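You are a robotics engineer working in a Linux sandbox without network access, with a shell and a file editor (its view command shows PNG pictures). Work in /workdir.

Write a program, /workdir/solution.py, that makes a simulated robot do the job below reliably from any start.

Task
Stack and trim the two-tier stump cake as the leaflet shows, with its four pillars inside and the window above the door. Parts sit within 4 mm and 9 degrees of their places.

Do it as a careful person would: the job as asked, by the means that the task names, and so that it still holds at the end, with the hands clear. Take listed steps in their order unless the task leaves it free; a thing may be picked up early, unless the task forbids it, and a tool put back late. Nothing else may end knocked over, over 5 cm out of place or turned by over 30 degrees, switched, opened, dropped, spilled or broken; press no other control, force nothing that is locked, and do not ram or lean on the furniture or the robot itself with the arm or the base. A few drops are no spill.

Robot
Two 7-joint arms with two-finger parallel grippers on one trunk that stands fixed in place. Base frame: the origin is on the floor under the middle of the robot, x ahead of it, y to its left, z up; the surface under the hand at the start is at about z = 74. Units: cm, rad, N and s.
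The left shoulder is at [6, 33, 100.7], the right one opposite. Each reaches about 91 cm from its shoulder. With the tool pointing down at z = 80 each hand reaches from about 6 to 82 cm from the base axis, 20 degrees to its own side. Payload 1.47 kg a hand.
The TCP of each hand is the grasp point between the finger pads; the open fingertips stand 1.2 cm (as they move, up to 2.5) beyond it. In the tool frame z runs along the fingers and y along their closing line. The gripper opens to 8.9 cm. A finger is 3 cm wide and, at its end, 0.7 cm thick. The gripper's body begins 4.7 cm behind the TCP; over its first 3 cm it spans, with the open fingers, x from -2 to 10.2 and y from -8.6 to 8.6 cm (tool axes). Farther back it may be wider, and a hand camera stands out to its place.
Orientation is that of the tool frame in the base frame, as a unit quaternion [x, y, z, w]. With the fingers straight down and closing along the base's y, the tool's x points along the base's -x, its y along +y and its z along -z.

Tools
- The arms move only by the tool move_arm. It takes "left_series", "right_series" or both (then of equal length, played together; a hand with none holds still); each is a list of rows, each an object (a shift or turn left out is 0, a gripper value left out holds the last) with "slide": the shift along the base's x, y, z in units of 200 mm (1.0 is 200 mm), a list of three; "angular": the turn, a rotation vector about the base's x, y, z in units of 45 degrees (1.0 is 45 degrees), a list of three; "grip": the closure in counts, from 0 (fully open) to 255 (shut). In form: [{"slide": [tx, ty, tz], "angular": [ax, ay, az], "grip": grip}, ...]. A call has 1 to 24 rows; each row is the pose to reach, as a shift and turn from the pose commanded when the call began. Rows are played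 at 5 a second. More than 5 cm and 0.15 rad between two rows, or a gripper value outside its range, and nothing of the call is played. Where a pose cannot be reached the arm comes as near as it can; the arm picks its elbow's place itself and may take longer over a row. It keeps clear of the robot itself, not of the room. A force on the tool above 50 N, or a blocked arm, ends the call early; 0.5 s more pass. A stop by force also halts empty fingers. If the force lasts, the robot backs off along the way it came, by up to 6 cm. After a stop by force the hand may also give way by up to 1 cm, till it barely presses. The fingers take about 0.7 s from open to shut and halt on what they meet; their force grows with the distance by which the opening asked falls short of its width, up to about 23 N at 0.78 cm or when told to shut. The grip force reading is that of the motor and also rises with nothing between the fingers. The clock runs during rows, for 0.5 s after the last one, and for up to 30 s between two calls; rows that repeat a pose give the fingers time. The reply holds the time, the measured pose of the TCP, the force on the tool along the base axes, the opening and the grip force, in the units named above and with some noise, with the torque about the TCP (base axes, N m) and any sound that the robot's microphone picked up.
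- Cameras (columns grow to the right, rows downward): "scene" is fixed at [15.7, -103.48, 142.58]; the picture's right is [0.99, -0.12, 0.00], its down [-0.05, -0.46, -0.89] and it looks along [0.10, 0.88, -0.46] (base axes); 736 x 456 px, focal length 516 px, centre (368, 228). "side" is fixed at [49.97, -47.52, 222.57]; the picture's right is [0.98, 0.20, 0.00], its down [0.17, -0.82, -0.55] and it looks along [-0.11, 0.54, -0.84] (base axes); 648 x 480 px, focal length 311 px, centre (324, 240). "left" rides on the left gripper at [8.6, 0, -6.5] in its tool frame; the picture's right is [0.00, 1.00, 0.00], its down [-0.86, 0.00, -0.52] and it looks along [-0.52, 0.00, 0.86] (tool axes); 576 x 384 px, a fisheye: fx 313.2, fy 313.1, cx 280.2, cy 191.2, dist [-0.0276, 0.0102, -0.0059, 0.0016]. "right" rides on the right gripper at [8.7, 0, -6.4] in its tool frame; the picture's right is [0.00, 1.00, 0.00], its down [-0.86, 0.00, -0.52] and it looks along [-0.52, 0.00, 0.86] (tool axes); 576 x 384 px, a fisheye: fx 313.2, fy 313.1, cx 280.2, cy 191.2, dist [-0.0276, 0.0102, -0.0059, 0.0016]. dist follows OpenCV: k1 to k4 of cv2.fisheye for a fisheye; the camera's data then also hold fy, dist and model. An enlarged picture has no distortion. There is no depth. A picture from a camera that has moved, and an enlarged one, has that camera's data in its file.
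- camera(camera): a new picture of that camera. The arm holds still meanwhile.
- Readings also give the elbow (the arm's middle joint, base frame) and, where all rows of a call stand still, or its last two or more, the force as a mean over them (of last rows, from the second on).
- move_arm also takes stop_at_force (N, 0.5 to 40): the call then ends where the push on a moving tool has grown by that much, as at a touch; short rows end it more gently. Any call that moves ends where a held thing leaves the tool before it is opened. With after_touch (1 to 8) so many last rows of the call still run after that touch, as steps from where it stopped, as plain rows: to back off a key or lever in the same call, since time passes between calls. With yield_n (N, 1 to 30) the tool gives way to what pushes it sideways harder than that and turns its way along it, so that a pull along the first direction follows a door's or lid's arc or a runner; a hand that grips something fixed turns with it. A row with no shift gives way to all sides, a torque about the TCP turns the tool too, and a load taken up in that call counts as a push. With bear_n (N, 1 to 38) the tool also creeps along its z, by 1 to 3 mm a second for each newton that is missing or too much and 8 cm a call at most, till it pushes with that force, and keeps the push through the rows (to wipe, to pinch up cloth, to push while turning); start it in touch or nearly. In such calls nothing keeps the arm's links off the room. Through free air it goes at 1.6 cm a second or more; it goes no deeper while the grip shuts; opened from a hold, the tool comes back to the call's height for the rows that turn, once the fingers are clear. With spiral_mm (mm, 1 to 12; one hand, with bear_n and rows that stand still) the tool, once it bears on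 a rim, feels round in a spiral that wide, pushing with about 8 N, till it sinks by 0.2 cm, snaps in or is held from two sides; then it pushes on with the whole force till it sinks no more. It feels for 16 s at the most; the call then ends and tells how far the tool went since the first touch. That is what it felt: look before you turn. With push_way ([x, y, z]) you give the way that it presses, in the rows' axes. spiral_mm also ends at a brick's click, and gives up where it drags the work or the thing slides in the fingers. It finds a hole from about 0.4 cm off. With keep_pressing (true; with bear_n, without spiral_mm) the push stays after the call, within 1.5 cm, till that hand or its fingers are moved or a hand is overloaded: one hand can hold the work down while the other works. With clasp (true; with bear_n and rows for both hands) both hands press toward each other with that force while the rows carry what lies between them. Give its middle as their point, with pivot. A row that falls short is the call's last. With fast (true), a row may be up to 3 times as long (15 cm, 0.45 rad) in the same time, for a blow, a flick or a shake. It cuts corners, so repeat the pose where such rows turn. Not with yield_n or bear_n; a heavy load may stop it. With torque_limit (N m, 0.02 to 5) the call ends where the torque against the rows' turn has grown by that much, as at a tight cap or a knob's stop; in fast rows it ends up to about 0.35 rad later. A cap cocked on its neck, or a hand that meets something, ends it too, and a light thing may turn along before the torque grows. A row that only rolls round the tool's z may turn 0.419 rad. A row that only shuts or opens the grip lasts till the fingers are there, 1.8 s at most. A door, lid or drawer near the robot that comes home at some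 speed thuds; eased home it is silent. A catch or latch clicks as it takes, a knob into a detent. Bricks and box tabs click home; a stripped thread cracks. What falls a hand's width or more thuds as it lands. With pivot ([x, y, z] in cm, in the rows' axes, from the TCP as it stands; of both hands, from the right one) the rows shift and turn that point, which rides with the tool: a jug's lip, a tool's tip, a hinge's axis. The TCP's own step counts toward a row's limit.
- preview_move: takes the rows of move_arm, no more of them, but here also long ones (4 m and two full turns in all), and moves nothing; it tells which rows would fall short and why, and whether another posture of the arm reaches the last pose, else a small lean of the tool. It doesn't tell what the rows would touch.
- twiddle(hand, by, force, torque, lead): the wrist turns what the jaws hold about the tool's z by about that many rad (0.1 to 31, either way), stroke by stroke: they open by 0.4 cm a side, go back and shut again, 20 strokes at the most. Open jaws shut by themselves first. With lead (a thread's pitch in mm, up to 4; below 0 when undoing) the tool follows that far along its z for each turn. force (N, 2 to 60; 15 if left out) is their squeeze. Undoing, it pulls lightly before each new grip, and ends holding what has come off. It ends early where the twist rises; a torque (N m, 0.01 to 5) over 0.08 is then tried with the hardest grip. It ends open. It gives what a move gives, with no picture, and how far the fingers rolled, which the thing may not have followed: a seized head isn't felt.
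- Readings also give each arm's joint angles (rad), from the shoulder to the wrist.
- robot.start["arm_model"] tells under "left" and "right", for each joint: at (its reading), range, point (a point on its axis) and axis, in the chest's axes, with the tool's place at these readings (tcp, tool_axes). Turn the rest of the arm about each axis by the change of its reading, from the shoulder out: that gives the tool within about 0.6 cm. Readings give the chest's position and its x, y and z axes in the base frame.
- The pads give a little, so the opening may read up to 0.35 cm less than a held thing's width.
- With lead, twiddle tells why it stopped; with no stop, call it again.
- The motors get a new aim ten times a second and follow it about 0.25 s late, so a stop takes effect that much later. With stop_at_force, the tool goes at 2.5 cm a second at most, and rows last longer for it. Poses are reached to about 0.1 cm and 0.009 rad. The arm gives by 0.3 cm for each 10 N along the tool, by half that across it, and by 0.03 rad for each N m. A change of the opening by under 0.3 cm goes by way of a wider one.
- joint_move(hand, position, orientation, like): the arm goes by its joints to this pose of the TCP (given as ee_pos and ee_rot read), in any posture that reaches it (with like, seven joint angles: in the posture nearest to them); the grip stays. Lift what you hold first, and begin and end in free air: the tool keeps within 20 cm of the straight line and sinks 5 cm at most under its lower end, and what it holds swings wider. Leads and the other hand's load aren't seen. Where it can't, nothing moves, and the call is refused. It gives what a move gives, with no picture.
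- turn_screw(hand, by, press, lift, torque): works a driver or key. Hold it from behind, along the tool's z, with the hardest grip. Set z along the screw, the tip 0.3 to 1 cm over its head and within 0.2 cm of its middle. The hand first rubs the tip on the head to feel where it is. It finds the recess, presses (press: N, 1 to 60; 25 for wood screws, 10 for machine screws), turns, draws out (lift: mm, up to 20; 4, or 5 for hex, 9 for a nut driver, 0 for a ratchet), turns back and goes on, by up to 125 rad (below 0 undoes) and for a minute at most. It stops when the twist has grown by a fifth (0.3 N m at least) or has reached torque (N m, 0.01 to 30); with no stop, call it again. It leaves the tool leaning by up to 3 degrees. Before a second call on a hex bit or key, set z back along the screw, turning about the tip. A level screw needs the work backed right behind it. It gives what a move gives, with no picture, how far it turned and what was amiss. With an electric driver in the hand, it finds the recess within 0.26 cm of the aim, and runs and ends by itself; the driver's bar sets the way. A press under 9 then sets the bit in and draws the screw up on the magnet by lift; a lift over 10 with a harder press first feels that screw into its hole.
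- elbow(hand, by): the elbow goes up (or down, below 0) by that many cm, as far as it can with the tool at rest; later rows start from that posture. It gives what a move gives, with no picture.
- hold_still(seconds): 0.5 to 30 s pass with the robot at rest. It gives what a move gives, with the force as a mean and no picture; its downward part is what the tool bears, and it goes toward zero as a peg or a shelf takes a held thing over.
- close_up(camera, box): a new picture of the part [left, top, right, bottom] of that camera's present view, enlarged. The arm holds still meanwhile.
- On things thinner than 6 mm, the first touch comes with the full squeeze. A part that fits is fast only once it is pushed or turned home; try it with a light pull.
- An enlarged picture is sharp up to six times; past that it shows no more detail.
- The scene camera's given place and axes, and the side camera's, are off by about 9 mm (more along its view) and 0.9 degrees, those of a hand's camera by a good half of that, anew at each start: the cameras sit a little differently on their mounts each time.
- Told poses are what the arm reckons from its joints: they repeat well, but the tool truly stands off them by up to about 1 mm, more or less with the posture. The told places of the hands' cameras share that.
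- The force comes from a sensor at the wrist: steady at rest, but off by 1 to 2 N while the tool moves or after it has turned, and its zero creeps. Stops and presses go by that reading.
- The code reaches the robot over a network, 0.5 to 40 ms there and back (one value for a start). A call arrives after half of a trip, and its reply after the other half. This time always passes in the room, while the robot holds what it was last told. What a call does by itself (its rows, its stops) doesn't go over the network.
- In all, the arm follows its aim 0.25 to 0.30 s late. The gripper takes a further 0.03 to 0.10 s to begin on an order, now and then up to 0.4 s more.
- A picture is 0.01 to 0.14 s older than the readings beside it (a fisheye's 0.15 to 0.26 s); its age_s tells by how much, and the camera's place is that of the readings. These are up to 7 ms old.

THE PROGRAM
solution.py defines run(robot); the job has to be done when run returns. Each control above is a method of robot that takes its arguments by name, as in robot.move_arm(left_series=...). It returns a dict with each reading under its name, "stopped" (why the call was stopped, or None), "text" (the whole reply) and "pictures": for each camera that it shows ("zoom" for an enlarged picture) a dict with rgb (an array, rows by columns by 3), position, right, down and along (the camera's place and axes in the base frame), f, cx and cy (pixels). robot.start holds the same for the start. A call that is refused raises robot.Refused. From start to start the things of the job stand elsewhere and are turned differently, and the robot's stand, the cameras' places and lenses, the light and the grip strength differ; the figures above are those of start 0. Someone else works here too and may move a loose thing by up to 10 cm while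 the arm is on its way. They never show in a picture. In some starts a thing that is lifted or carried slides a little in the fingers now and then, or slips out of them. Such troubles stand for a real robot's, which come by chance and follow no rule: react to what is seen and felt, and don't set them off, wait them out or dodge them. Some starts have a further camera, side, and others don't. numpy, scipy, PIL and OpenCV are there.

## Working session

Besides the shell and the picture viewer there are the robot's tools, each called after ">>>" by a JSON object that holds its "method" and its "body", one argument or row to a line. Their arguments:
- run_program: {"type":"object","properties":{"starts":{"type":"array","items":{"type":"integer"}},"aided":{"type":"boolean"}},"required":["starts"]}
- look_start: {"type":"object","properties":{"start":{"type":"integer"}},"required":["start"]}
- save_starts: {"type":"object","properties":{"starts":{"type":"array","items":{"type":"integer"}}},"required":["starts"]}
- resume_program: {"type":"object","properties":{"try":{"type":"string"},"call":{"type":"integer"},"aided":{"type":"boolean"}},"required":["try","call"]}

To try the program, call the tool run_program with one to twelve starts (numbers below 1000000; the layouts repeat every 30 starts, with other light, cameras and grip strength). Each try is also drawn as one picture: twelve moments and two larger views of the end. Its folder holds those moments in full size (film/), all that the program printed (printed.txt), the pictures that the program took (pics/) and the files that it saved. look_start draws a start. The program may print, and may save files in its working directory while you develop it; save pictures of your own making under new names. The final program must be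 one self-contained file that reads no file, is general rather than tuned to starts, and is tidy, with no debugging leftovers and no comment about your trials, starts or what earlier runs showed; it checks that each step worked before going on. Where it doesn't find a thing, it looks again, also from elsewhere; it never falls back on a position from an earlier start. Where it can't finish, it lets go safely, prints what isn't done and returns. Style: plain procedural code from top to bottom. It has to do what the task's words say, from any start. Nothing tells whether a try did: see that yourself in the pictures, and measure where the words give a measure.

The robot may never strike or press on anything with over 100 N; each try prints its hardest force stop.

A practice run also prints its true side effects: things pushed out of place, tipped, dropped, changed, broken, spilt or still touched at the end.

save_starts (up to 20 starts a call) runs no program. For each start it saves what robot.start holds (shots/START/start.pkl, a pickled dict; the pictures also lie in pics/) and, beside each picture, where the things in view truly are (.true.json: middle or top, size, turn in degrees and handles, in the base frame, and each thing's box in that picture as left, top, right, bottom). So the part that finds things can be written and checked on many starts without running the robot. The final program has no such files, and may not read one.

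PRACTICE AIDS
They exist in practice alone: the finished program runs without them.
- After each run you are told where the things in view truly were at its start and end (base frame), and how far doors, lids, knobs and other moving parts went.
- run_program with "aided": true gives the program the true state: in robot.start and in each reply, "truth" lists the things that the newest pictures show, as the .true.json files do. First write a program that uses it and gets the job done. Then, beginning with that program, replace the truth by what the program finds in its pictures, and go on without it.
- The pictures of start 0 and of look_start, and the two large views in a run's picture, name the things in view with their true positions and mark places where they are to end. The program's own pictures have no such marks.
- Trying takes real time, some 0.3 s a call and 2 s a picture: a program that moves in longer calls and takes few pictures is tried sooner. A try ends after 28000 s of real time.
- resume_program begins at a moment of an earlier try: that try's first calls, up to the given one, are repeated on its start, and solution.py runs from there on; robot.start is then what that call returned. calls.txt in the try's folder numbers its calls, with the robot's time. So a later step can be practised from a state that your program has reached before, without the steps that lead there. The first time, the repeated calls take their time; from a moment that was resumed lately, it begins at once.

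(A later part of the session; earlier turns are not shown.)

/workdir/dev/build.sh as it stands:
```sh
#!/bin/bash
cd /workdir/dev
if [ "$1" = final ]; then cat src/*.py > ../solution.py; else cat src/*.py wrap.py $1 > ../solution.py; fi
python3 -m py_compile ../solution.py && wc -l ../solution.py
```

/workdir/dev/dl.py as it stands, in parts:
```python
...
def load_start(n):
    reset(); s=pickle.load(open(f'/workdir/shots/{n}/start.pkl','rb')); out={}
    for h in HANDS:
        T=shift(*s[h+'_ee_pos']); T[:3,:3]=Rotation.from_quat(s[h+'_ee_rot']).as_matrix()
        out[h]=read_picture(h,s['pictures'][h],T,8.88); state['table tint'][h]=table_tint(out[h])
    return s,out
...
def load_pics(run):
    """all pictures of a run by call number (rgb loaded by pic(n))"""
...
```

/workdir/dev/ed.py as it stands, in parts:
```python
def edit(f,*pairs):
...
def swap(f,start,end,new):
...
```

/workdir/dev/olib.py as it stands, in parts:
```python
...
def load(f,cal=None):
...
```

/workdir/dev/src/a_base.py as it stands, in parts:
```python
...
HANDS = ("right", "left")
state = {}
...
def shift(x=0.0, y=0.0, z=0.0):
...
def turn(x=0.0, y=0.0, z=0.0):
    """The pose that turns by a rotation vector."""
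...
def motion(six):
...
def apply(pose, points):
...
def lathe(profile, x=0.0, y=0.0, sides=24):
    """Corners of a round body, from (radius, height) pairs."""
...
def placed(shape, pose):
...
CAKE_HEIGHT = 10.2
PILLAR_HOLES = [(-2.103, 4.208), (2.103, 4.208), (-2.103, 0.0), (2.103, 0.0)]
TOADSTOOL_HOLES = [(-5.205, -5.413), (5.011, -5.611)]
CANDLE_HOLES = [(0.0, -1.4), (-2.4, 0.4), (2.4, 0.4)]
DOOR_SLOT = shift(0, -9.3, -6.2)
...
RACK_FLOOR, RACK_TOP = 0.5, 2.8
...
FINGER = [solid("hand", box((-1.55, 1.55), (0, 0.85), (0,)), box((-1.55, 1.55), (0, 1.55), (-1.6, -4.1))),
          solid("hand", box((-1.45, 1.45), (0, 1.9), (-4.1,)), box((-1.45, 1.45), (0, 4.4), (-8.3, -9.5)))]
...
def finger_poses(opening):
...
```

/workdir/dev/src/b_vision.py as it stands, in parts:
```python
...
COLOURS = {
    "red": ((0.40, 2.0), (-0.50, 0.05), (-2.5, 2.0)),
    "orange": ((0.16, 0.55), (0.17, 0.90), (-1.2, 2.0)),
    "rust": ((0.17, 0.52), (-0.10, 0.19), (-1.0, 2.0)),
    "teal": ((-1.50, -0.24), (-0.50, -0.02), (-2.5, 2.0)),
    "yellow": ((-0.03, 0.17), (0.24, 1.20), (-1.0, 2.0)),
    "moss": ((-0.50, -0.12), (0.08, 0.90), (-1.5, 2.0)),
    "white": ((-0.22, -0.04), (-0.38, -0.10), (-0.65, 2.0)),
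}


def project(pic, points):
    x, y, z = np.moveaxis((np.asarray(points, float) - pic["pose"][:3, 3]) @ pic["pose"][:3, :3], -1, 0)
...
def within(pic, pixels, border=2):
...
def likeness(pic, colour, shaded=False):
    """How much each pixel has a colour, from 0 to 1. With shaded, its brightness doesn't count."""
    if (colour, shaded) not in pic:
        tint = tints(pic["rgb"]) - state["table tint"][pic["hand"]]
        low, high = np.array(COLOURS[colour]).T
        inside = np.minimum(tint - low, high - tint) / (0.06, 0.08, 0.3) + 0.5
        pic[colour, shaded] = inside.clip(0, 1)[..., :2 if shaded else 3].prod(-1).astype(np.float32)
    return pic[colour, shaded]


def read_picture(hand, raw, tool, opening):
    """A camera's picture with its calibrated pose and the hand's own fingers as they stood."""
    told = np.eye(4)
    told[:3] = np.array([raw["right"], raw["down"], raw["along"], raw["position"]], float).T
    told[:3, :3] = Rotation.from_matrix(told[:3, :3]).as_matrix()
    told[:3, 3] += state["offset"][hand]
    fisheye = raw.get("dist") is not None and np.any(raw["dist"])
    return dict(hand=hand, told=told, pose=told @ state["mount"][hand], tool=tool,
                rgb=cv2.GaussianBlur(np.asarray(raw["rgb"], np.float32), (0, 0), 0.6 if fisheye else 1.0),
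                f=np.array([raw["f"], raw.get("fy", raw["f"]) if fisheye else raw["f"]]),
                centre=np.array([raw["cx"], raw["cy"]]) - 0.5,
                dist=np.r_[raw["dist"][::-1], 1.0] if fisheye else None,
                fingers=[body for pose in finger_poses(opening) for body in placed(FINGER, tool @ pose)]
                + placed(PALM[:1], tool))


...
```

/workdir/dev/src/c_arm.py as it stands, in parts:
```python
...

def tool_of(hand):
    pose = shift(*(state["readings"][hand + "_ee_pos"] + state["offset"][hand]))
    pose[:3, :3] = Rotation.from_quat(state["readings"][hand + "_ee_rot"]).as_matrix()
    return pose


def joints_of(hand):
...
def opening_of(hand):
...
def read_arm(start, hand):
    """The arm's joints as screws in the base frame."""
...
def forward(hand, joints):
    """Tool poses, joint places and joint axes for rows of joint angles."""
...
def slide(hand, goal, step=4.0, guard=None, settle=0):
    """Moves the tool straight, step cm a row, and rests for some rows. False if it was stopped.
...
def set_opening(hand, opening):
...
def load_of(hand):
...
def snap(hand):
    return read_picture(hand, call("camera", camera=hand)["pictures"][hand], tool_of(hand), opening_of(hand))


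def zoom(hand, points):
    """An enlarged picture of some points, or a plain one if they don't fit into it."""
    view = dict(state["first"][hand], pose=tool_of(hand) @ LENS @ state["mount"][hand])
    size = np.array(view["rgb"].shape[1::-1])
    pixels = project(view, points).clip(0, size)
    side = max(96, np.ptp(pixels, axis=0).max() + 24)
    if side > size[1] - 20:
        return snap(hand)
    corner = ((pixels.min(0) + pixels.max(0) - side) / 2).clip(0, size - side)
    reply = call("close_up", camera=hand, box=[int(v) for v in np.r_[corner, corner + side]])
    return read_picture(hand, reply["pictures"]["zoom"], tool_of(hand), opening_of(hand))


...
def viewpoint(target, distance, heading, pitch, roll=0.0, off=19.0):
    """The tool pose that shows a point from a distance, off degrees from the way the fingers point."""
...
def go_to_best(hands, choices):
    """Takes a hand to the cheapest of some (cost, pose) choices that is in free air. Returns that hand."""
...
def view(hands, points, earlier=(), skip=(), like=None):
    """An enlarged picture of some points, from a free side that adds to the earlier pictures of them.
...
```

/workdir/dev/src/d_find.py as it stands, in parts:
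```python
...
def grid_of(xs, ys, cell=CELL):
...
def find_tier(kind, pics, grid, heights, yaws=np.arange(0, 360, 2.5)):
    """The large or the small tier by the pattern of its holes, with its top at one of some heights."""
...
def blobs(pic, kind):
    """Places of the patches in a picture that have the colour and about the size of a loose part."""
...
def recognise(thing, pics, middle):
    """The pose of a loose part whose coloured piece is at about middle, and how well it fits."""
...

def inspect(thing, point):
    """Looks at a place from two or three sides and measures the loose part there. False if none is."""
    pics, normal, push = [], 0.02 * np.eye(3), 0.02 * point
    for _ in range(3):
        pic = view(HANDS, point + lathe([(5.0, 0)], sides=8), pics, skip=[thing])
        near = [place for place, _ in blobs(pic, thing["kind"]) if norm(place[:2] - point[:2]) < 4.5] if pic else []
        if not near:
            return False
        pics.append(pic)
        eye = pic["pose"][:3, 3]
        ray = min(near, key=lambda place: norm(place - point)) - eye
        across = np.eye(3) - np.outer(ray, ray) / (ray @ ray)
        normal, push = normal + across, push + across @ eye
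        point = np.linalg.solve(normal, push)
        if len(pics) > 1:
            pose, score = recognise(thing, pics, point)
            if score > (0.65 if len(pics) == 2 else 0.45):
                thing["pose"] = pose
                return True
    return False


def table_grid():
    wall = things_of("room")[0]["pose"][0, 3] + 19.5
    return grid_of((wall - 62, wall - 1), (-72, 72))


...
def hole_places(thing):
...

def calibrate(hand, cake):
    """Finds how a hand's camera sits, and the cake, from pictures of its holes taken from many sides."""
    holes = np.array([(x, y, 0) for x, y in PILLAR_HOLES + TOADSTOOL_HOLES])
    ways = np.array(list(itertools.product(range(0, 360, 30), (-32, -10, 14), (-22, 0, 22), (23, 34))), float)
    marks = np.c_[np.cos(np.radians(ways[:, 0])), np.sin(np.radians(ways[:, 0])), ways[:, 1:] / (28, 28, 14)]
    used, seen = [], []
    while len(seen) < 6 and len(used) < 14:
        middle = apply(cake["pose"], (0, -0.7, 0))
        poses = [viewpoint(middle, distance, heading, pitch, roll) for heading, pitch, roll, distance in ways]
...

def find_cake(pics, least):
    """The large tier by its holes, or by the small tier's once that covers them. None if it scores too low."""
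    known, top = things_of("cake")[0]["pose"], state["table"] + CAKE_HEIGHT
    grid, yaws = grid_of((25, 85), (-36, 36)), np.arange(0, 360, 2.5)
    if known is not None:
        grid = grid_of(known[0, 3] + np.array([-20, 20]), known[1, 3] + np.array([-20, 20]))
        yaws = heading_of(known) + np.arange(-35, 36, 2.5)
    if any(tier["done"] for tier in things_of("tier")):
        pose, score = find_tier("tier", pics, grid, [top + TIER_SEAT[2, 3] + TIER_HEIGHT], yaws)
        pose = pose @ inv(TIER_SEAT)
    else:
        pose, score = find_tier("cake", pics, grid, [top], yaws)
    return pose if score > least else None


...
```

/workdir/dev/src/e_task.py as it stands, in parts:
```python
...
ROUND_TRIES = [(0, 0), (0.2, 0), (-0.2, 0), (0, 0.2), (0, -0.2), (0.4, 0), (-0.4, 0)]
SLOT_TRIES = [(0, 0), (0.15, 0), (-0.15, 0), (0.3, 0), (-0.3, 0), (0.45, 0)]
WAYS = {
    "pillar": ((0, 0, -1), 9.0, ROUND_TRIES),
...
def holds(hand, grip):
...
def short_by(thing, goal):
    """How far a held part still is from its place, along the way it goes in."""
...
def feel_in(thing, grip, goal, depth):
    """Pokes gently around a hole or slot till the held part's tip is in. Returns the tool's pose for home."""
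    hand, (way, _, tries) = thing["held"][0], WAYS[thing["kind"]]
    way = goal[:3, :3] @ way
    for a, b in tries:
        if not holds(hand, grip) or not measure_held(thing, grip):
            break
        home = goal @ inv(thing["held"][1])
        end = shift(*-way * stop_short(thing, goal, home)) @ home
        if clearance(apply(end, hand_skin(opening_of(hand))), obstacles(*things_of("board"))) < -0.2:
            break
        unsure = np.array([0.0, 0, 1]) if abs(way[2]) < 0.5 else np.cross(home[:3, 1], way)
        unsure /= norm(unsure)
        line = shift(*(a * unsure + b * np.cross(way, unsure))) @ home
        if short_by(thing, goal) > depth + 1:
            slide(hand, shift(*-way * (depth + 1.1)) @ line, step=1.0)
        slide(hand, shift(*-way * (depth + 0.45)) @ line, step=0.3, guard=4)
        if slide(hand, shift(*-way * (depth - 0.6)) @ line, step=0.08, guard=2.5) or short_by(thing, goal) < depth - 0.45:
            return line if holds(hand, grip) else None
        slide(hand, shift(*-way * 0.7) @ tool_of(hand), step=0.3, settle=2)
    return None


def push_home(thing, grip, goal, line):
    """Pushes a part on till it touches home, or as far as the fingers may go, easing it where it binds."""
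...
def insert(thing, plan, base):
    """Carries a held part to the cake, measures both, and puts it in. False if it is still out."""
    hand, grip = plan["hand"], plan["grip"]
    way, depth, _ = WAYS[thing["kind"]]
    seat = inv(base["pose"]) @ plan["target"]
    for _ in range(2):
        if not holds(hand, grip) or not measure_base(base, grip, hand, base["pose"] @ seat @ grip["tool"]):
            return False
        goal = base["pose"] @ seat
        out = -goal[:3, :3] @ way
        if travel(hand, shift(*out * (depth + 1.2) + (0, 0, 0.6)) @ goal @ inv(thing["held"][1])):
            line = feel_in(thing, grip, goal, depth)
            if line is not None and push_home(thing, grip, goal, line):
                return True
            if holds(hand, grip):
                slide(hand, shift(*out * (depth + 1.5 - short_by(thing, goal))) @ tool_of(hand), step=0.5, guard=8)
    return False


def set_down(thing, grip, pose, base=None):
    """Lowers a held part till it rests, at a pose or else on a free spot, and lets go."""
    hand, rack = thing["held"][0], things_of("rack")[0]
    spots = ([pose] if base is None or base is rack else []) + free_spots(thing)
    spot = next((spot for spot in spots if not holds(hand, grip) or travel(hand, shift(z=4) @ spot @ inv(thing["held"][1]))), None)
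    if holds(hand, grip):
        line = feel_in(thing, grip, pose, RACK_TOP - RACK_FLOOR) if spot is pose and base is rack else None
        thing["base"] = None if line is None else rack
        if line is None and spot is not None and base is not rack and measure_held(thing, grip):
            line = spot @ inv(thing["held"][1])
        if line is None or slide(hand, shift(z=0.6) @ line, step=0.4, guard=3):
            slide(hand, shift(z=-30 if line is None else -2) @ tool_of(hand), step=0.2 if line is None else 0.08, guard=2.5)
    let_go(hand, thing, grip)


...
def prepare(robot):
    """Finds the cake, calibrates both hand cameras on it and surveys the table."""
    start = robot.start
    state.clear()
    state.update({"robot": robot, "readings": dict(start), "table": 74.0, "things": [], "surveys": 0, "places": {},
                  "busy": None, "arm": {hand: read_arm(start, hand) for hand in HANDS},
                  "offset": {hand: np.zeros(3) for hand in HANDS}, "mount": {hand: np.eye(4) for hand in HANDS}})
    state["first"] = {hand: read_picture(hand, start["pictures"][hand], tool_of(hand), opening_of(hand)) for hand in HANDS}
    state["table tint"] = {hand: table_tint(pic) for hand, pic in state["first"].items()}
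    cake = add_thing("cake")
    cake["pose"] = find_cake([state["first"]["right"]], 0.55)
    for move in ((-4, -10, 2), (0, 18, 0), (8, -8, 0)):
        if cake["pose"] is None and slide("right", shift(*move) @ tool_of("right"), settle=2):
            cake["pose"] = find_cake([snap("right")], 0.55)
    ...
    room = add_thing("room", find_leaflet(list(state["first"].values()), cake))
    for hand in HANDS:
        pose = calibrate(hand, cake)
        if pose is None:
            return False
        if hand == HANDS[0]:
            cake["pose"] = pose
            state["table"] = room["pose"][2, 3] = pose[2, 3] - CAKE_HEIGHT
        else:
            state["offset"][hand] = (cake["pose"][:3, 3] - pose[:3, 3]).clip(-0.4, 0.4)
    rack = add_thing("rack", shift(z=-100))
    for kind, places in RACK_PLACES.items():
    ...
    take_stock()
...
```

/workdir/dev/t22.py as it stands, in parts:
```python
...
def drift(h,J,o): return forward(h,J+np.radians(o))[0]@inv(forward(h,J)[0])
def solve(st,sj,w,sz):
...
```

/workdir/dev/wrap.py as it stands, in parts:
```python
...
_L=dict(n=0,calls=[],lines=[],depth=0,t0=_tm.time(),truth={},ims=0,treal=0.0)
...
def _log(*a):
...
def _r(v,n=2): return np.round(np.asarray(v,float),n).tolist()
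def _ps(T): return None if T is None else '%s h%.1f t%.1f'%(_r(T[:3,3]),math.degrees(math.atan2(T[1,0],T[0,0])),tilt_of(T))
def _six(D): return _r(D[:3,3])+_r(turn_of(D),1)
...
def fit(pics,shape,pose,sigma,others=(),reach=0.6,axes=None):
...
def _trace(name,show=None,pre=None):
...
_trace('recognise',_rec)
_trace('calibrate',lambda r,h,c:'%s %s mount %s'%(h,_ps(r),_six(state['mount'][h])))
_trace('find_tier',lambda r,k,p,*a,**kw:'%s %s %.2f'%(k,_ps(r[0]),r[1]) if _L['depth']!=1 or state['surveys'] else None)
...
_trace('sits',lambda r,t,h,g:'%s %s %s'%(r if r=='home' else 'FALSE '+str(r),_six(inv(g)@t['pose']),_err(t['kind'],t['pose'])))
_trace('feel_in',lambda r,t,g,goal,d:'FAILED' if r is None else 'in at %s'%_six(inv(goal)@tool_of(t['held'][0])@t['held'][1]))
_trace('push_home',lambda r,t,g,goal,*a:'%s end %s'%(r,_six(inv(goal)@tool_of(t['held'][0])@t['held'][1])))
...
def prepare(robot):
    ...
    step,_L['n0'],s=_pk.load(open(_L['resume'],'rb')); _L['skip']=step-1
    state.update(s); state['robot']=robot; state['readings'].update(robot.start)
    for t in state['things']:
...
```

```bash
cd /workdir/dev && cat > t24.py <<'E'
import pickle,sys,glob,json,numpy as np
from numpy.linalg import norm
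for d in sorted(glob.glob('/workdir/runs/015*')):
    st=d.split('start')[1]
    calls,start=pickle.load(open(d+'/calls.pkl','rb'))
    T0=[]
    for f in glob.glob('/workdir/shots/%s/pics/*.true.json'%st):
        j=json.load(open(f)); T0+=[t for t in (j['things'] if isinstance(j,dict) else j) if 'centre' in t]
    out={}
    for n,c in enumerate(calls[:100]):
        if isinstance(c[2],dict) and 'truth' in c[2] and c[0] in('camera','close_up'):
            T=c[2]['truth']; T=T['things'] if isinstance(T,dict) else T
            for t in T:
                if 'centre' in t:
                    e=min([norm(np.array(t['centre'])-s['centre']) for s in T0 if s['name']==t['name']],default=99)
                    if e>0.5: out.setdefault((t['name'],tuple(np.round(t['centre']))),(n,round(e,1)))
    print(st,out)
E
python3 t24.py | cut -c1-400; ls ../runs/015_start0; cat ../runs/015_start0/printed.txt
```

```text
0 {('pastry ring', (np.float64(66.0), np.float64(-20.0), np.float64(76.0))): (7, 99), ('marble marzipan board', (np.float64(49.0), np.float64(-26.0), np.float64(74.0))): (10, 99), ('pillar block', (np.float64(67.0), np.float64(32.0), np.float64(75.0))): (48, 99), ('cake pillar', (np.float64(53.0), np.float64(3.0), np.float64(99.0))): (80, np.float64(34.1)), ('stump cake leaflet', (np.float64(85.0)
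1 {('marble marzipan board', (np.float64(39.0), np.float64(-32.0), np.float64(74.0))): (7, 99), ('stump cake leaflet', (np.float64(74.0), np.float64(-7.0), np.float64(87.0))): (13, 99), ('pillar block', (np.float64(57.0), np.float64(23.0), np.float64(75.0))): (27, 99), ('pastry ring', (np.float64(51.0), np.float64(-36.0), np.float64(76.0))): (60, 99), ('cake pillar', (np.float64(48.0), np.float64(
11 {('pastry ring', (np.float64(64.0), np.float64(-18.0), np.float64(76.0))): (7, 99), ('marble marzipan board', (np.float64(48.0), np.float64(-23.0), np.float64(74.0))): (10, 99), ('stump cake leaflet', (np.float64(84.0), np.float64(4.0), np.float64(87.0))): (36, 99), ('pillar block', (np.float64(63.0), np.float64(34.0), np.float64(75.0))): (43, 99), ('cake pillar', (np.float64(56.0), np.float64(
14 {('pastry ring', (np.float64(71.0), np.float64(-20.0), np.float64(76.0))): (3, 99), ('marble marzipan board', (np.float64(52.0), np.float64(-23.0), np.float64(74.0))): (40, 99), ('pillar block', (np.float64(68.0), np.float64(33.0), np.float64(75.0))): (49, 99), ('cake pillar', (np.float64(60.0), np.float64(4.0), np.float64(99.0))): (81, np.float64(30.7)), ('stump cake leaflet', (np.float64(90.0
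17 {('stump cake leaflet', (np.float64(80.0), np.float64(5.0), np.float64(87.0))): (3, 99), ('pastry ring', (np.float64(59.0), np.float64(-23.0), np.float64(76.0))): (7, 99), ('pillar block', (np.float64(62.0), np.float64(32.0), np.float64(75.0))): (69, 99), ('marble marzipan board', (np.float64(41.0), np.float64(-25.0), np.float64(74.0))): (78, 99)}
19 {('pastry ring', (np.float64(71.0), np.float64(-19.0), np.float64(76.0))): (3, 99), ('marble marzipan board', (np.float64(52.0), np.float64(-26.0), np.float64(74.0))): (36, 99), ('pillar block', (np.float64(71.0), np.float64(35.0), np.float64(75.0))): (48, 99), ('cake pillar', (np.float64(62.0), np.float64(8.0), np.float64(99.0))): (80, np.float64(31.1)), ('stump cake leaflet', (np.float64(89.0
2 {('stump cake leaflet', (np.float64(85.0), np.float64(5.0), np.float64(87.0))): (3, 99), ('pastry ring', (np.float64(65.0), np.float64(-22.0), np.float64(76.0))): (6, 99), ('pillar block', (np.float64(61.0), np.float64(32.0), np.float64(75.0))): (18, 99), ('marble door board', (np.float64(47.0), np.float64(34.0), np.float64(74.0))): (29, 99), ('cake pillar', (np.float64(57.0), np.float64(3.0), n
3 {('stump cake leaflet', (np.float64(80.0), np.float64(-10.0), np.float64(87.0))): (4, 99), ('pillar block', (np.float64(60.0), np.float64(20.0), np.float64(75.0))): (30, 99), ('marble door board', (np.float64(45.0), np.float64(19.0), np.float64(74.0))): (45, 99), ('pastry ring', (np.float64(62.0), np.float64(-39.0), np.float64(76.0))): (61, 99), ('cake pillar', (np.float64(50.0), np.float64(-11.
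4 {('marble marzipan board', (np.float64(42.0), np.float64(-28.0), np.float64(74.0))): (3, 99), ('pastry ring', (np.float64(62.0), np.float64(-32.0), np.float64(76.0))): (12, 99), ('stump cake leaflet', (np.float64(80.0), np.float64(8.0), np.float64(87.0))): (32, 99), ('pillar block', (np.float64(61.0), np.float64(33.0), np.float64(75.0))): (47, 99), ('cake pillar', (np.float64(52.0), np.float64(-
7 {('stump cake leaflet', (np.float64(78.0), np.float64(3.0), np.float64(87.0))): (3, 99), ('marble marzipan board', (np.float64(44.0), np.float64(-25.0), np.float64(74.0))): (7, 99), ('pastry ring', (np.float64(58.0), np.float64(-26.0), np.float64(76.0))): (13, 99), ('pillar block', (np.float64(58.0), np.float64(31.0), np.float64(75.0))): (27, 99), ('cake pillar', (np.float64(50.0), np.float64(5.
calls.pkl
calls.txt
f0004_calibrate.jpg
f0008_calibrate.jpg
f0011_calibrate.jpg
f0014_calibrate.jpg
f0017_calibrate.jpg
f0020_calibrate.jpg
f0028_calibrate.jpg
f0031_calibrate.jpg
f0034_calibrate.jpg
f0037_calibrate.jpg
f0040_calibrate.jpg
f0043_calibrate.jpg
f0064_find_rack.jpg
f0064_rec0.jpg
f0064_rec1.jpg
f0064_rec2.jpg
f0064_rec3.jpg
f0064_rec4.jpg
f0064_rec5.jpg
f0071_grasp+.jpg
f0081_measure_base.jpg
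f0083_measure_held.jpg
f0092_sits+.jpg
f0095_grasp+.jpg
f0105_measure_base.jpg
f0107_measure_held.jpg
f0116_sits+.jpg
f0121_grasp+.jpg
f0131_measure_base.jpg
f0133_measure_held.jpg
f0142_sits+.jpg
f0146_grasp+.jpg
f0155_measure_base.jpg
f0157_measure_held.jpg
f0166_sits+.jpg
f0176_measure_tier.jpg
f0179_grasp+.jpg
f0189_measure_base.jpg
f0192_measure_held.jpg
f0200_sits+.jpg
f0210_rec6.jpg
f0214_grasp+.jpg
f0223_measure_base.jpg
f0227_measure_held.jpg
f0235_sits+.jpg
f0239_sits+.jpg
f0249_rec7.jpg
f0253_grasp+.jpg
f0262_measure_base.jpg
f0265_measure_held.jpg
f0273_sits+.jpg
f0281_rec8.jpg
f0286_grasp+.jpg
f0320_find_rack.jpg
f0320_rec10.jpg
f0320_rec11.jpg
f0320_rec12.jpg
f0320_rec13.jpg
f0320_rec9.jpg
f0329_rec14.jpg
f0332_grasp+.jpg
f0343_measure_base.jpg
f0346_measure_held.jpg
f0354_sits+.jpg
f0362_rec15.jpg
f0374_rec16.jpg
f0386_rec17.jpg
f0399_rec18.jpg
f0409_grasp+.jpg
f0420_measure_base.jpg
f0423_measure_held.jpg
f0431_sits+.jpg
f0437_rec19.jpg
f0441_grasp+.jpg
f0450_measure_base.jpg
f0453_measure_held+.jpg
f0453_measure_held.jpg
f0461_sits+.jpg
f0468_rec20.jpg
f0472_grasp+.jpg
f0481_measure_base.jpg
f0486_measure_held+.jpg
f0486_measure_held.jpg
f0494_sits+.jpg
f0500_grasp+.jpg
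f0510_measure_base.jpg
f0513_measure_held.jpg
f0521_sits+.jpg
f0526_grasp+.jpg
f0536_measure_base.jpg
f0540_measure_held+.jpg
f0540_measure_held.jpg
f0548_sits+.jpg
f0554_grasp+.jpg
f0564_measure_base.jpg
f0567_measure_held.jpg
f0575_sits+.jpg
film
film.png
fits.pkl
log.txt
pics
pics.pkl
printed.txt
solution.py
state_0064.pkl
state_0092.pkl
state_0116.pkl
state_0142.pkl
state_0166.pkl
state_0200.pkl
state_0239.pkl
state_0273.pkl
state_0354.pkl
state_0431.pkl
state_0461.pkl
state_0494.pkl
state_0521.pkl
state_0548.pkl
The cake is stacked and trimmed.
calls 578 sim 987 real 1105 robot 957 flags 7 ['glide -> FALSE', 'free_move -> FAILED right to [57.6, 8.19, 97.9] h150.0 t175.', 'measure_base -> False ERR [-0.05, 0.21, 0.07] yaw -176/-176 ', 'insert -> FALSE']
```

```bash
cd /workdir/dev && cp -r src old/src_0330 && cat ed.py && grep -n "offset" src/*.py wrap.py dl.py t6.py | cut -c1-170
```

```text
def edit(f,*pairs):
    f='/workdir/dev/'+f; s=open(f).read()
    for a,b in pairs:
        assert s.count(a)==1,(f,s.count(a),a)
        s=s.replace(a,b)
    open(f,'w').write(s)
def swap(f,start,end,new):
    f='/workdir/dev/'+f; s=open(f).read(); a=s.index(start); b=s.index(end,a+1) if end else len(s)
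    open(f,'w').write(s[:a]+new+s[b:])
src/a_base.py:117:            normals, offsets = piece["planes"][:, :3], piece["planes"][:, 3]
src/a_base.py:119:            meet = -(normals @ origin + offsets) / slope
src/b_vision.py:69:    told[:3, 3] += state["offset"][hand]
src/c_arm.py:12:    pose = shift(*(state["readings"][hand + "_ee_pos"] + state["offset"][hand]))
src/c_arm.py:188:            if call("joint_move", hand=hand, position=(pose[:3, 3] - state["offset"][hand]).tolist(),
src/e_task.py:5:# For each part: the way it goes in (its own axes), how deep, and the sideways offsets tried if it won't.
src/e_task.py:505:                  "offset": {hand: np.zeros(3) for hand in HANDS}, "mount": {hand: np.eye(4) for hand in HANDS}})
src/e_task.py:524:            state["offset"][hand] = (cake["pose"][:3, 3] - pose[:3, 3]).clip(-0.4, 0.4)
wrap.py:118:    _pk.dump(dict(pics=[_slim(p) for p in _L['pics']],tint=state['table tint'],mount=state['mount'],offset=state['offset'],table=state['table']),open(_OUT+'/p
dl.py:8:    state.update({'offset':{h:np.zeros(3) for h in HANDS},'mount':{h:np.eye(4) for h in HANDS},'table':74.0,'table tint':{},'fisheye':{}})
dl.py:50:    state.update({'table tint':d['tint'],'mount':d['mount'],'offset':d['offset'],'table':d['table']})
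```

```bash
cd /workdir/dev && cat > e1.py <<'E'
from ed import *
edit('src/b_vision.py',
('''    "red": ((0.40, 2.0), (-0.50, 0.05), (-2.5, 2.0)),
    "orange": ((0.16, 0.55), (0.17, 0.90), (-1.2, 2.0)),
    "rust": ((0.17, 0.52), (-0.10, 0.19), (-1.0, 2.0)),
    "teal": ((-1.50, -0.24), (-0.50, -0.02), (-2.5, 2.0)),
''','''    "red": ((0.37, 2.0), (-0.50, 0.02), (-2.5, 2.0)),
    "orange": ((0.16, 0.50), (-0.28, 0.50), (-0.9, 2.0)),
    "rust": ((0.11, 0.50), (-0.52, -0.28), (-1.0, 2.0)),
    "teal": ((-1.50, -0.20), (-0.50, -0.02), (-2.5, 2.0)),
'''),
('''(-0.65, 2.0)),
}
''','''(-0.65, 2.0)),
}
# Sheen washes these out along slanted tracks: their second range is of green/blue less so much of red/green.
SLANTS = {"orange": 1.4, "rust": 1.4}
'''),
('''        low, high = np.array(COLOURS[colour]).T
''','''        tint[..., 1] -= SLANTS.get(colour, 0) * tint[..., 0]
        low, high = np.array(COLOURS[colour]).T
'''),
('''def read_picture(hand, raw, tool, opening):
    """A camera's picture with its calibrated pose and the hand's own fingers as they stood."""
    told = np.eye(4)
''','''def read_picture(hand, raw):
    """A camera's new picture with its calibrated pose and the hand's own fingers as they stand."""
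    told, tool, joints = np.eye(4), tool_of(hand), joints_of(hand)
'''),
('''    told[:3, 3] += state["offset"][hand]
''',''),
('''    return dict(hand=hand, told=told, pose=told @ state["mount"][hand], tool=tool,
''','''    return dict(hand=hand, told=told, joints=joints, pose=drift(hand, joints, state["bias"][hand]) @ told @ state["mount"][hand],
'''),
('finger_poses(opening) for body in placed(FINGER, tool @ pose)','finger_poses(opening_of(hand)) for body in placed(FINGER, tool @ pose)'))
edit('src/c_arm.py',
('''def tool_of(hand):
    pose = shift(*(state["readings"][hand + "_ee_pos"] + state["offset"][hand]))
    pose[:3, :3] = Rotation.from_quat(state["readings"][hand + "_ee_rot"]).as_matrix()
    return pose
''','''def drift(hand, joints, bias):
    """The change from a hand's told pose to its true one, if its joints read off by some degrees."""
    true, told = forward(hand, np.array([joints + np.radians(bias), joints]))[0]
    return true @ inv(told)


def tool_of(hand):
    told = shift(*state["readings"][hand + "_ee_pos"])
    told[:3, :3] = Rotation.from_quat(state["readings"][hand + "_ee_rot"]).as_matrix()
    return drift(hand, joints_of(hand), state["bias"][hand]) @ told
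'''),
('''position=(pose[:3, 3] - state["offset"][hand]).tolist(),
                    orientation=Rotation.from_matrix(pose[:3, :3]).as_quat().tolist(), like=joints.tolist())''',
'''position=pose[:3, 3].tolist(), like=joints.tolist(),
                    orientation=Rotation.from_matrix(pose[:3, :3]).as_quat().tolist())'''),
('["pictures"][hand], tool_of(hand), opening_of(hand))','["pictures"][hand])'),
('["zoom"], tool_of(hand), opening_of(hand))','["zoom"])'))
swap('src/d_find.py','def inspect(','def table_grid','''def inspect(thing, point):
    """Looks at a place from two or more sides and measures the loose part there. False if none is."""
    looks, pics, normal, push = [], [], 0.02 * np.eye(3), 0.02 * point
    while len(pics) < 3 and len(looks) - len(pics) < 2:
        pic = view(HANDS, point + lathe([(5.0, 0)], sides=8), looks, skip=[thing])
        if not pic:
            break
        looks.append(pic)
        near = [place for place, _ in blobs(pic, thing["kind"]) if norm(place[:2] - point[:2]) < 4.5]
        if near:
            pics.append(pic)
            eye = pic["pose"][:3, 3]
            ray = min(near, key=lambda place: norm(place - point)) - eye
            across = np.eye(3) - np.outer(ray, ray) / (ray @ ray)
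            normal, push = normal + across, push + across @ eye
            point = np.linalg.solve(normal, push)
        if near and len(pics) > 1:
            pose, score = recognise(thing, pics, point)
            if score > (0.65 if len(pics) == 2 else 0.45):
                thing["pose"] = pose
                return True
    return False


''')
swap('src/d_find.py','def calibrate(','def find_cake','''def hole_views(hand, cake):
    """Pictures of the cake's holes from many sides, each with the holes' pixels and cm per pixel there."""
    ways = np.array(list(itertools.product(range(0, 360, 30), (-32, -10, 14), (-22, 0, 22), (23, 34))), float)
    marks = np.c_[np.cos(np.radians(ways[:, 0])), np.sin(np.radians(ways[:, 0])), ways[:, 1:] / (28, 28, 14)]
    used, seen = [], []
    while len(seen) < 6 and len(used) < 14:
        middle = apply(cake["pose"], (0, -0.7, 0))
        poses = [viewpoint(middle, distance, heading, pitch, roll) for heading, pitch, roll, distance in ways]
        novelty = np.min([norm(marks - marks[k], axis=1) for k in used], axis=0) if used else 0 * ways[:, 0]
        if not go_to_best([hand], list(zip(-4 * novelty, poses))):
            break
        used.append(int(np.argmin([norm(pose - tool_of(hand)) for pose in poses])))
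        pic = zoom(hand, hole_places(cake))
        grid = grid_of(middle[0] + np.array([-12, 12]), middle[1] + np.array([-12, 12]))
        pose, score = find_tier("cake", [pic], grid, [middle[2]])
        pose, support = fit([pic], cake["shape"], pose, (1, 1, 1, 3, 3, 3), reach=0.4)
        if score > 0.5 and support > 0.7 and norm(pose[:2, 3] - cake["pose"][:2, 3]) < 2.5:
            pixels = project(pic, apply(pose, CAKE_HOLES))
            seen.append((pic, pixels, within(pic, pixels, 20) * norm(middle - pic["pose"][:3, 3]) / pic["f"][0]))
        elif (pose := find_cake([snap(hand)], 0.65)) is not None:
            cake["pose"] = pose
    return seen


def calibrate(cake):
    """Finds the cake, how the hand cameras sit and how the joints read off. False if the pictures disagree."""
    seen = {hand: hole_views(hand, cake) for hand in HANDS}
    likely = np.tile([0.45, 0.45, 0.8] + [0.35] * 3 + [0.06] * 7, 2)

    def errors(x):
        places, misses = apply(cake["pose"] @ shift(*x[:3]) @ turn(z=x[3]), CAKE_HOLES), []
        for hand, own in zip(HANDS, x[4:].reshape(2, 13)):
            for pic, pixels, scale in seen[hand]:
                pose = drift(hand, pic["joints"], own[6:]) @ pic["told"] @ motion(own[:6])
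                misses.append((project(dict(pic, pose=pose), places) - pixels) * scale[:, None] / 0.02)
        return np.r_[np.ravel(misses), x[4:] / likely]

    best = least_squares(errors, np.zeros(30))
    if best.cost > 250 or min(len(views) for views in seen.values()) < 4:
        return False
    cake["pose"] = cake["pose"] @ shift(*best.x[:3]) @ turn(z=best.x[3])
    for hand, own in zip(HANDS, best.x[4:].reshape(2, 13)):
        state["mount"][hand], state["bias"][hand] = motion(own[:6]), own[6:]
    return True


''')
edit('src/a_base.py',('''CANDLE_HOLES = [''','''CAKE_HOLES = [(x, y, 0) for x, y in PILLAR_HOLES + TOADSTOOL_HOLES]
CANDLE_HOLES = ['''))
edit('src/e_task.py',
('''SLOT_TRIES = [(0, 0), (0.15, 0), (-0.15, 0), (0.3, 0), (-0.3, 0), (0.45, 0)]
''','''SLOT_TRIES = ([(0, 0), (0.15, 0), (-0.15, 0)] + list(itertools.product((0, 0.15, -0.15), (0.22, -0.22)))
              + [(0.3, 0), (-0.3, 0), (0.45, 0)])
'''),
('''"""Pokes gently around a hole or slot till the held part's tip is in. Returns the tool's pose for home."""''',
 '''"""Pokes gently around a hole or slot. Each time the held part's tip is in, yields the tool's pose for home."""'''),
('''        if slide(hand, shift(*-way * (depth - 0.6)) @ line, step=0.08, guard=2.5) or short_by(thing, goal) < depth - 0.45:
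            return line if holds(hand, grip) else None
        slide(hand, shift(*-way * 0.7) @ tool_of(hand), step=0.3, settle=2)
    return None
''','''        went = slide(hand, shift(*-way * (depth - 0.6)) @ line, step=0.08, guard=2.5)
        if (went or short_by(thing, goal) < depth - 0.45) and holds(hand, grip):
            yield line
        back = max(0.5, depth + 0.7 - short_by(thing, goal))
        if not holds(hand, grip) or not slide(hand, shift(*-way * back) @ tool_of(hand), step=0.3, guard=8, settle=2):
            break
'''),
('''            line = feel_in(thing, grip, goal, depth)
            if line is not None and push_home(thing, grip, goal, line):
                return True
''','''            if any(push_home(thing, grip, goal, line) for line in feel_in(thing, grip, goal, depth)):
                return True
'''),
('''        line = feel_in(thing, grip, pose, RACK_TOP - RACK_FLOOR) if spot is pose and base is rack else None
''','''        line = next(feel_in(thing, grip, pose, RACK_TOP - RACK_FLOOR), None) if spot is pose and base is rack else None
'''),
('''                  "offset": {hand: np.zeros(3) for hand in HANDS},''','''                  "bias": {hand: np.zeros(7) for hand in HANDS},'''),
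('read_picture(hand, start["pictures"][hand], tool_of(hand), opening_of(hand))','read_picture(hand, start["pictures"][hand])'),
('''    for hand in HANDS:
        pose = calibrate(hand, cake)
        if pose is None:
            return False
        if hand == HANDS[0]:
            cake["pose"] = pose
            state["table"] = room["pose"][2, 3] = pose[2, 3] - CAKE_HEIGHT
        else:
            state["offset"][hand] = (cake["pose"][:3, 3] - pose[:3, 3]).clip(-0.4, 0.4)
''','''    if not any(calibrate(cake) for _ in range(3)):
        return False
    state["table"] = room["pose"][2, 3] = cake["pose"][2, 3] - CAKE_HEIGHT
'''))
edit('wrap.py',
('''_trace('calibrate',lambda r,h,c:'%s %s mount %s'%(h,_ps(r),_six(state['mount'][h])))''',
'''_ls0=least_squares
def least_squares(*a):
    o=_ls0(*a); _log('cost %.0f'%o.cost); return o
_trace('calibrate',lambda r,c:'%s %s '%(r,_ps(c['pose']))+' '.join('%s %s'%(_six(state['mount'][h]),_r(state['bias'][h])) for h in HANDS))'''),
('''_trace('feel_in',lambda r,t,g,goal,d:'FAILED' if r is None else 'in at %s'%_six(inv(goal)@tool_of(t['held'][0])@t['held'][1]))''',
'''_fi0=feel_in
def feel_in(t,g,goal,d):
    for line in _fi0(t,g,goal,d):
        _log('feel_in -> in at %s'%_six(inv(goal)@tool_of(t['held'][0])@t['held'][1])); yield line
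    _log('feel_in -> FAILED')'''),
("offset=state['offset']","bias=state['bias']"),
("    state.update(s); state['robot']=robot;","    s.setdefault('bias',{h:np.zeros(7) for h in HANDS}); state.update(s); state['robot']=robot;"))
edit('dl.py',("'offset':{h:np.zeros(3) for h in HANDS}","'bias':{h:np.zeros(7) for h in HANDS}"),("'offset':d['offset']","'offset':d.get('offset'),'bias':d.get('bias',{h:np.zeros(7) for h in HANDS})"),
('''    for h in HANDS:
        T=shift(*s[h+'_ee_pos']); T[:3,:3]=Rotation.from_quat(s[h+'_ee_rot']).as_matrix()
        out[h]=read_picture(h,s['pictures'][h],T,8.88);''','''    state['readings']=dict(s); state['arm']={h:read_arm(s,h) for h in HANDS}
    for h in HANDS:
        out[h]=read_picture(h,s['pictures'][h]);'''))
E
python3 e1.py && grep -n '"tool"\]' src/*.py | grep "pic\[" ; ./build.sh
cat > t25.py <<'E'
from dl import *
old=dict(COLOURS,red=((0.40, 2.0), (-0.50, 0.05), (-2.5, 2.0)),orange=((0.16, 0.55), (0.17, 0.90), (-1.2, 2.0)),rust=((0.17, 0.52), (-0.10, 0.19), (-1.0, 2.0)),teal=((-1.50, -0.24), (-0.50, -0.02), (-2.5, 2.0)))
new=dict(COLOURS); ns_=dict(SLANTS)
import collections
C=collections.Counter()
for st in (0,1,2,3,4,7,11,14,17,19):
    run='015_start%d'%st
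    pic,ns,calls=load_pics(run)
    for sf in sorted(glob.glob('/workdir/runs/%s/state_*.pkl'%run)):
        step,n0,s=pickle.load(open(sf,'rb')); state.update(s)
        if step not in(1,6,7,8,9,10,11): continue
        for n in [n for n in ns if (n0-22<n<=n0 if step==1 else n0<n<n0+12)]:
            p=pic(n)
            for tag,cols,sl in(('old',old,{}),('new',new,ns_)):
                COLOURS.update(cols); SLANTS.clear(); SLANTS.update(sl)
                for k in [k for k in p if isinstance(k,tuple)]: del p[k]
                for kind in('fungus','door','toadstool'):
                    T=[np.array(t['centre']) for t in p['truth'] if kind in t['name'] and 'board' not in t['name']]
                    for pl,w in blobs(p,kind):
                        ok=any(norm(pl[:2]-t[:2])<3.5 for t in T)
                        C[kind,tag,ok,p['dist'] is None]+=1
                        if not ok and tag=='new': print(st,n,kind,pl.round(0),round(w,2))
for k in sorted(C): print(k,C[k])
E
OMP_NUM_THREADS=1 python3 t25.py | tail -60
```

```text
1763 ../solution.py
4 42 toadstool [49.  7. 85.] 0.25
11 63 toadstool [36. 29. 75.] 0.29
19 43 toadstool [55. 31. 76.] 0.83
('door', 'new', True, False) 38
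('door', 'new', True, True) 19
('door', 'old', True, False) 38
('door', 'old', True, True) 19
('fungus', 'new', True, False) 121
('fungus', 'new', True, True) 60
('fungus', 'old', True, False) 103
('fungus', 'old', True, True) 57
('toadstool', 'new', False, False) 1
('toadstool', 'new', False, True) 2
('toadstool', 'new', True, False) 67
('toadstool', 'new', True, True) 38
('toadstool', 'old', False, False) 1
('toadstool', 'old', False, True) 2
('toadstool', 'old', True, False) 67
('toadstool', 'old', True, True) 38
```

```bash
cd /workdir/dev && cat > x_drop.py <<'E'
_DROP={'pillar':2,'door':1,'toadstool':1,'candle':1}
_play0=play
def play(hand,rows,**o):
    if _sys._getframe(1).f_code.co_name=='glide' and load_of(hand):
        t=load_of(hand)[0]; k=t['kind']
        if 'rng' not in _L: _L['rng']=np.random.default_rng(int(abs(state['robot'].start['left_ee_pos'][0])*100))
        if _L.get('last')!=id(t['from']):
            _L['last']=id(t['from']); _DROP[k]=_DROP.get(k,0)-1
            if _DROP[k]==0:
                n=int(_L['rng'].integers(1,min(len(rows),10)+1))
                _play0(hand,rows[:n]); w=opening_of(hand)
                set_opening(hand,w+1.0); set_opening(hand,max(0.2,w-0.6))
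                _log('INJECTED drop',k,_ps(tool_of(hand)@t['held'][1])); return False
    return _play0(hand,rows,**o)
E
./build.sh x_drop.py
```

```text
1777 ../solution.py
```

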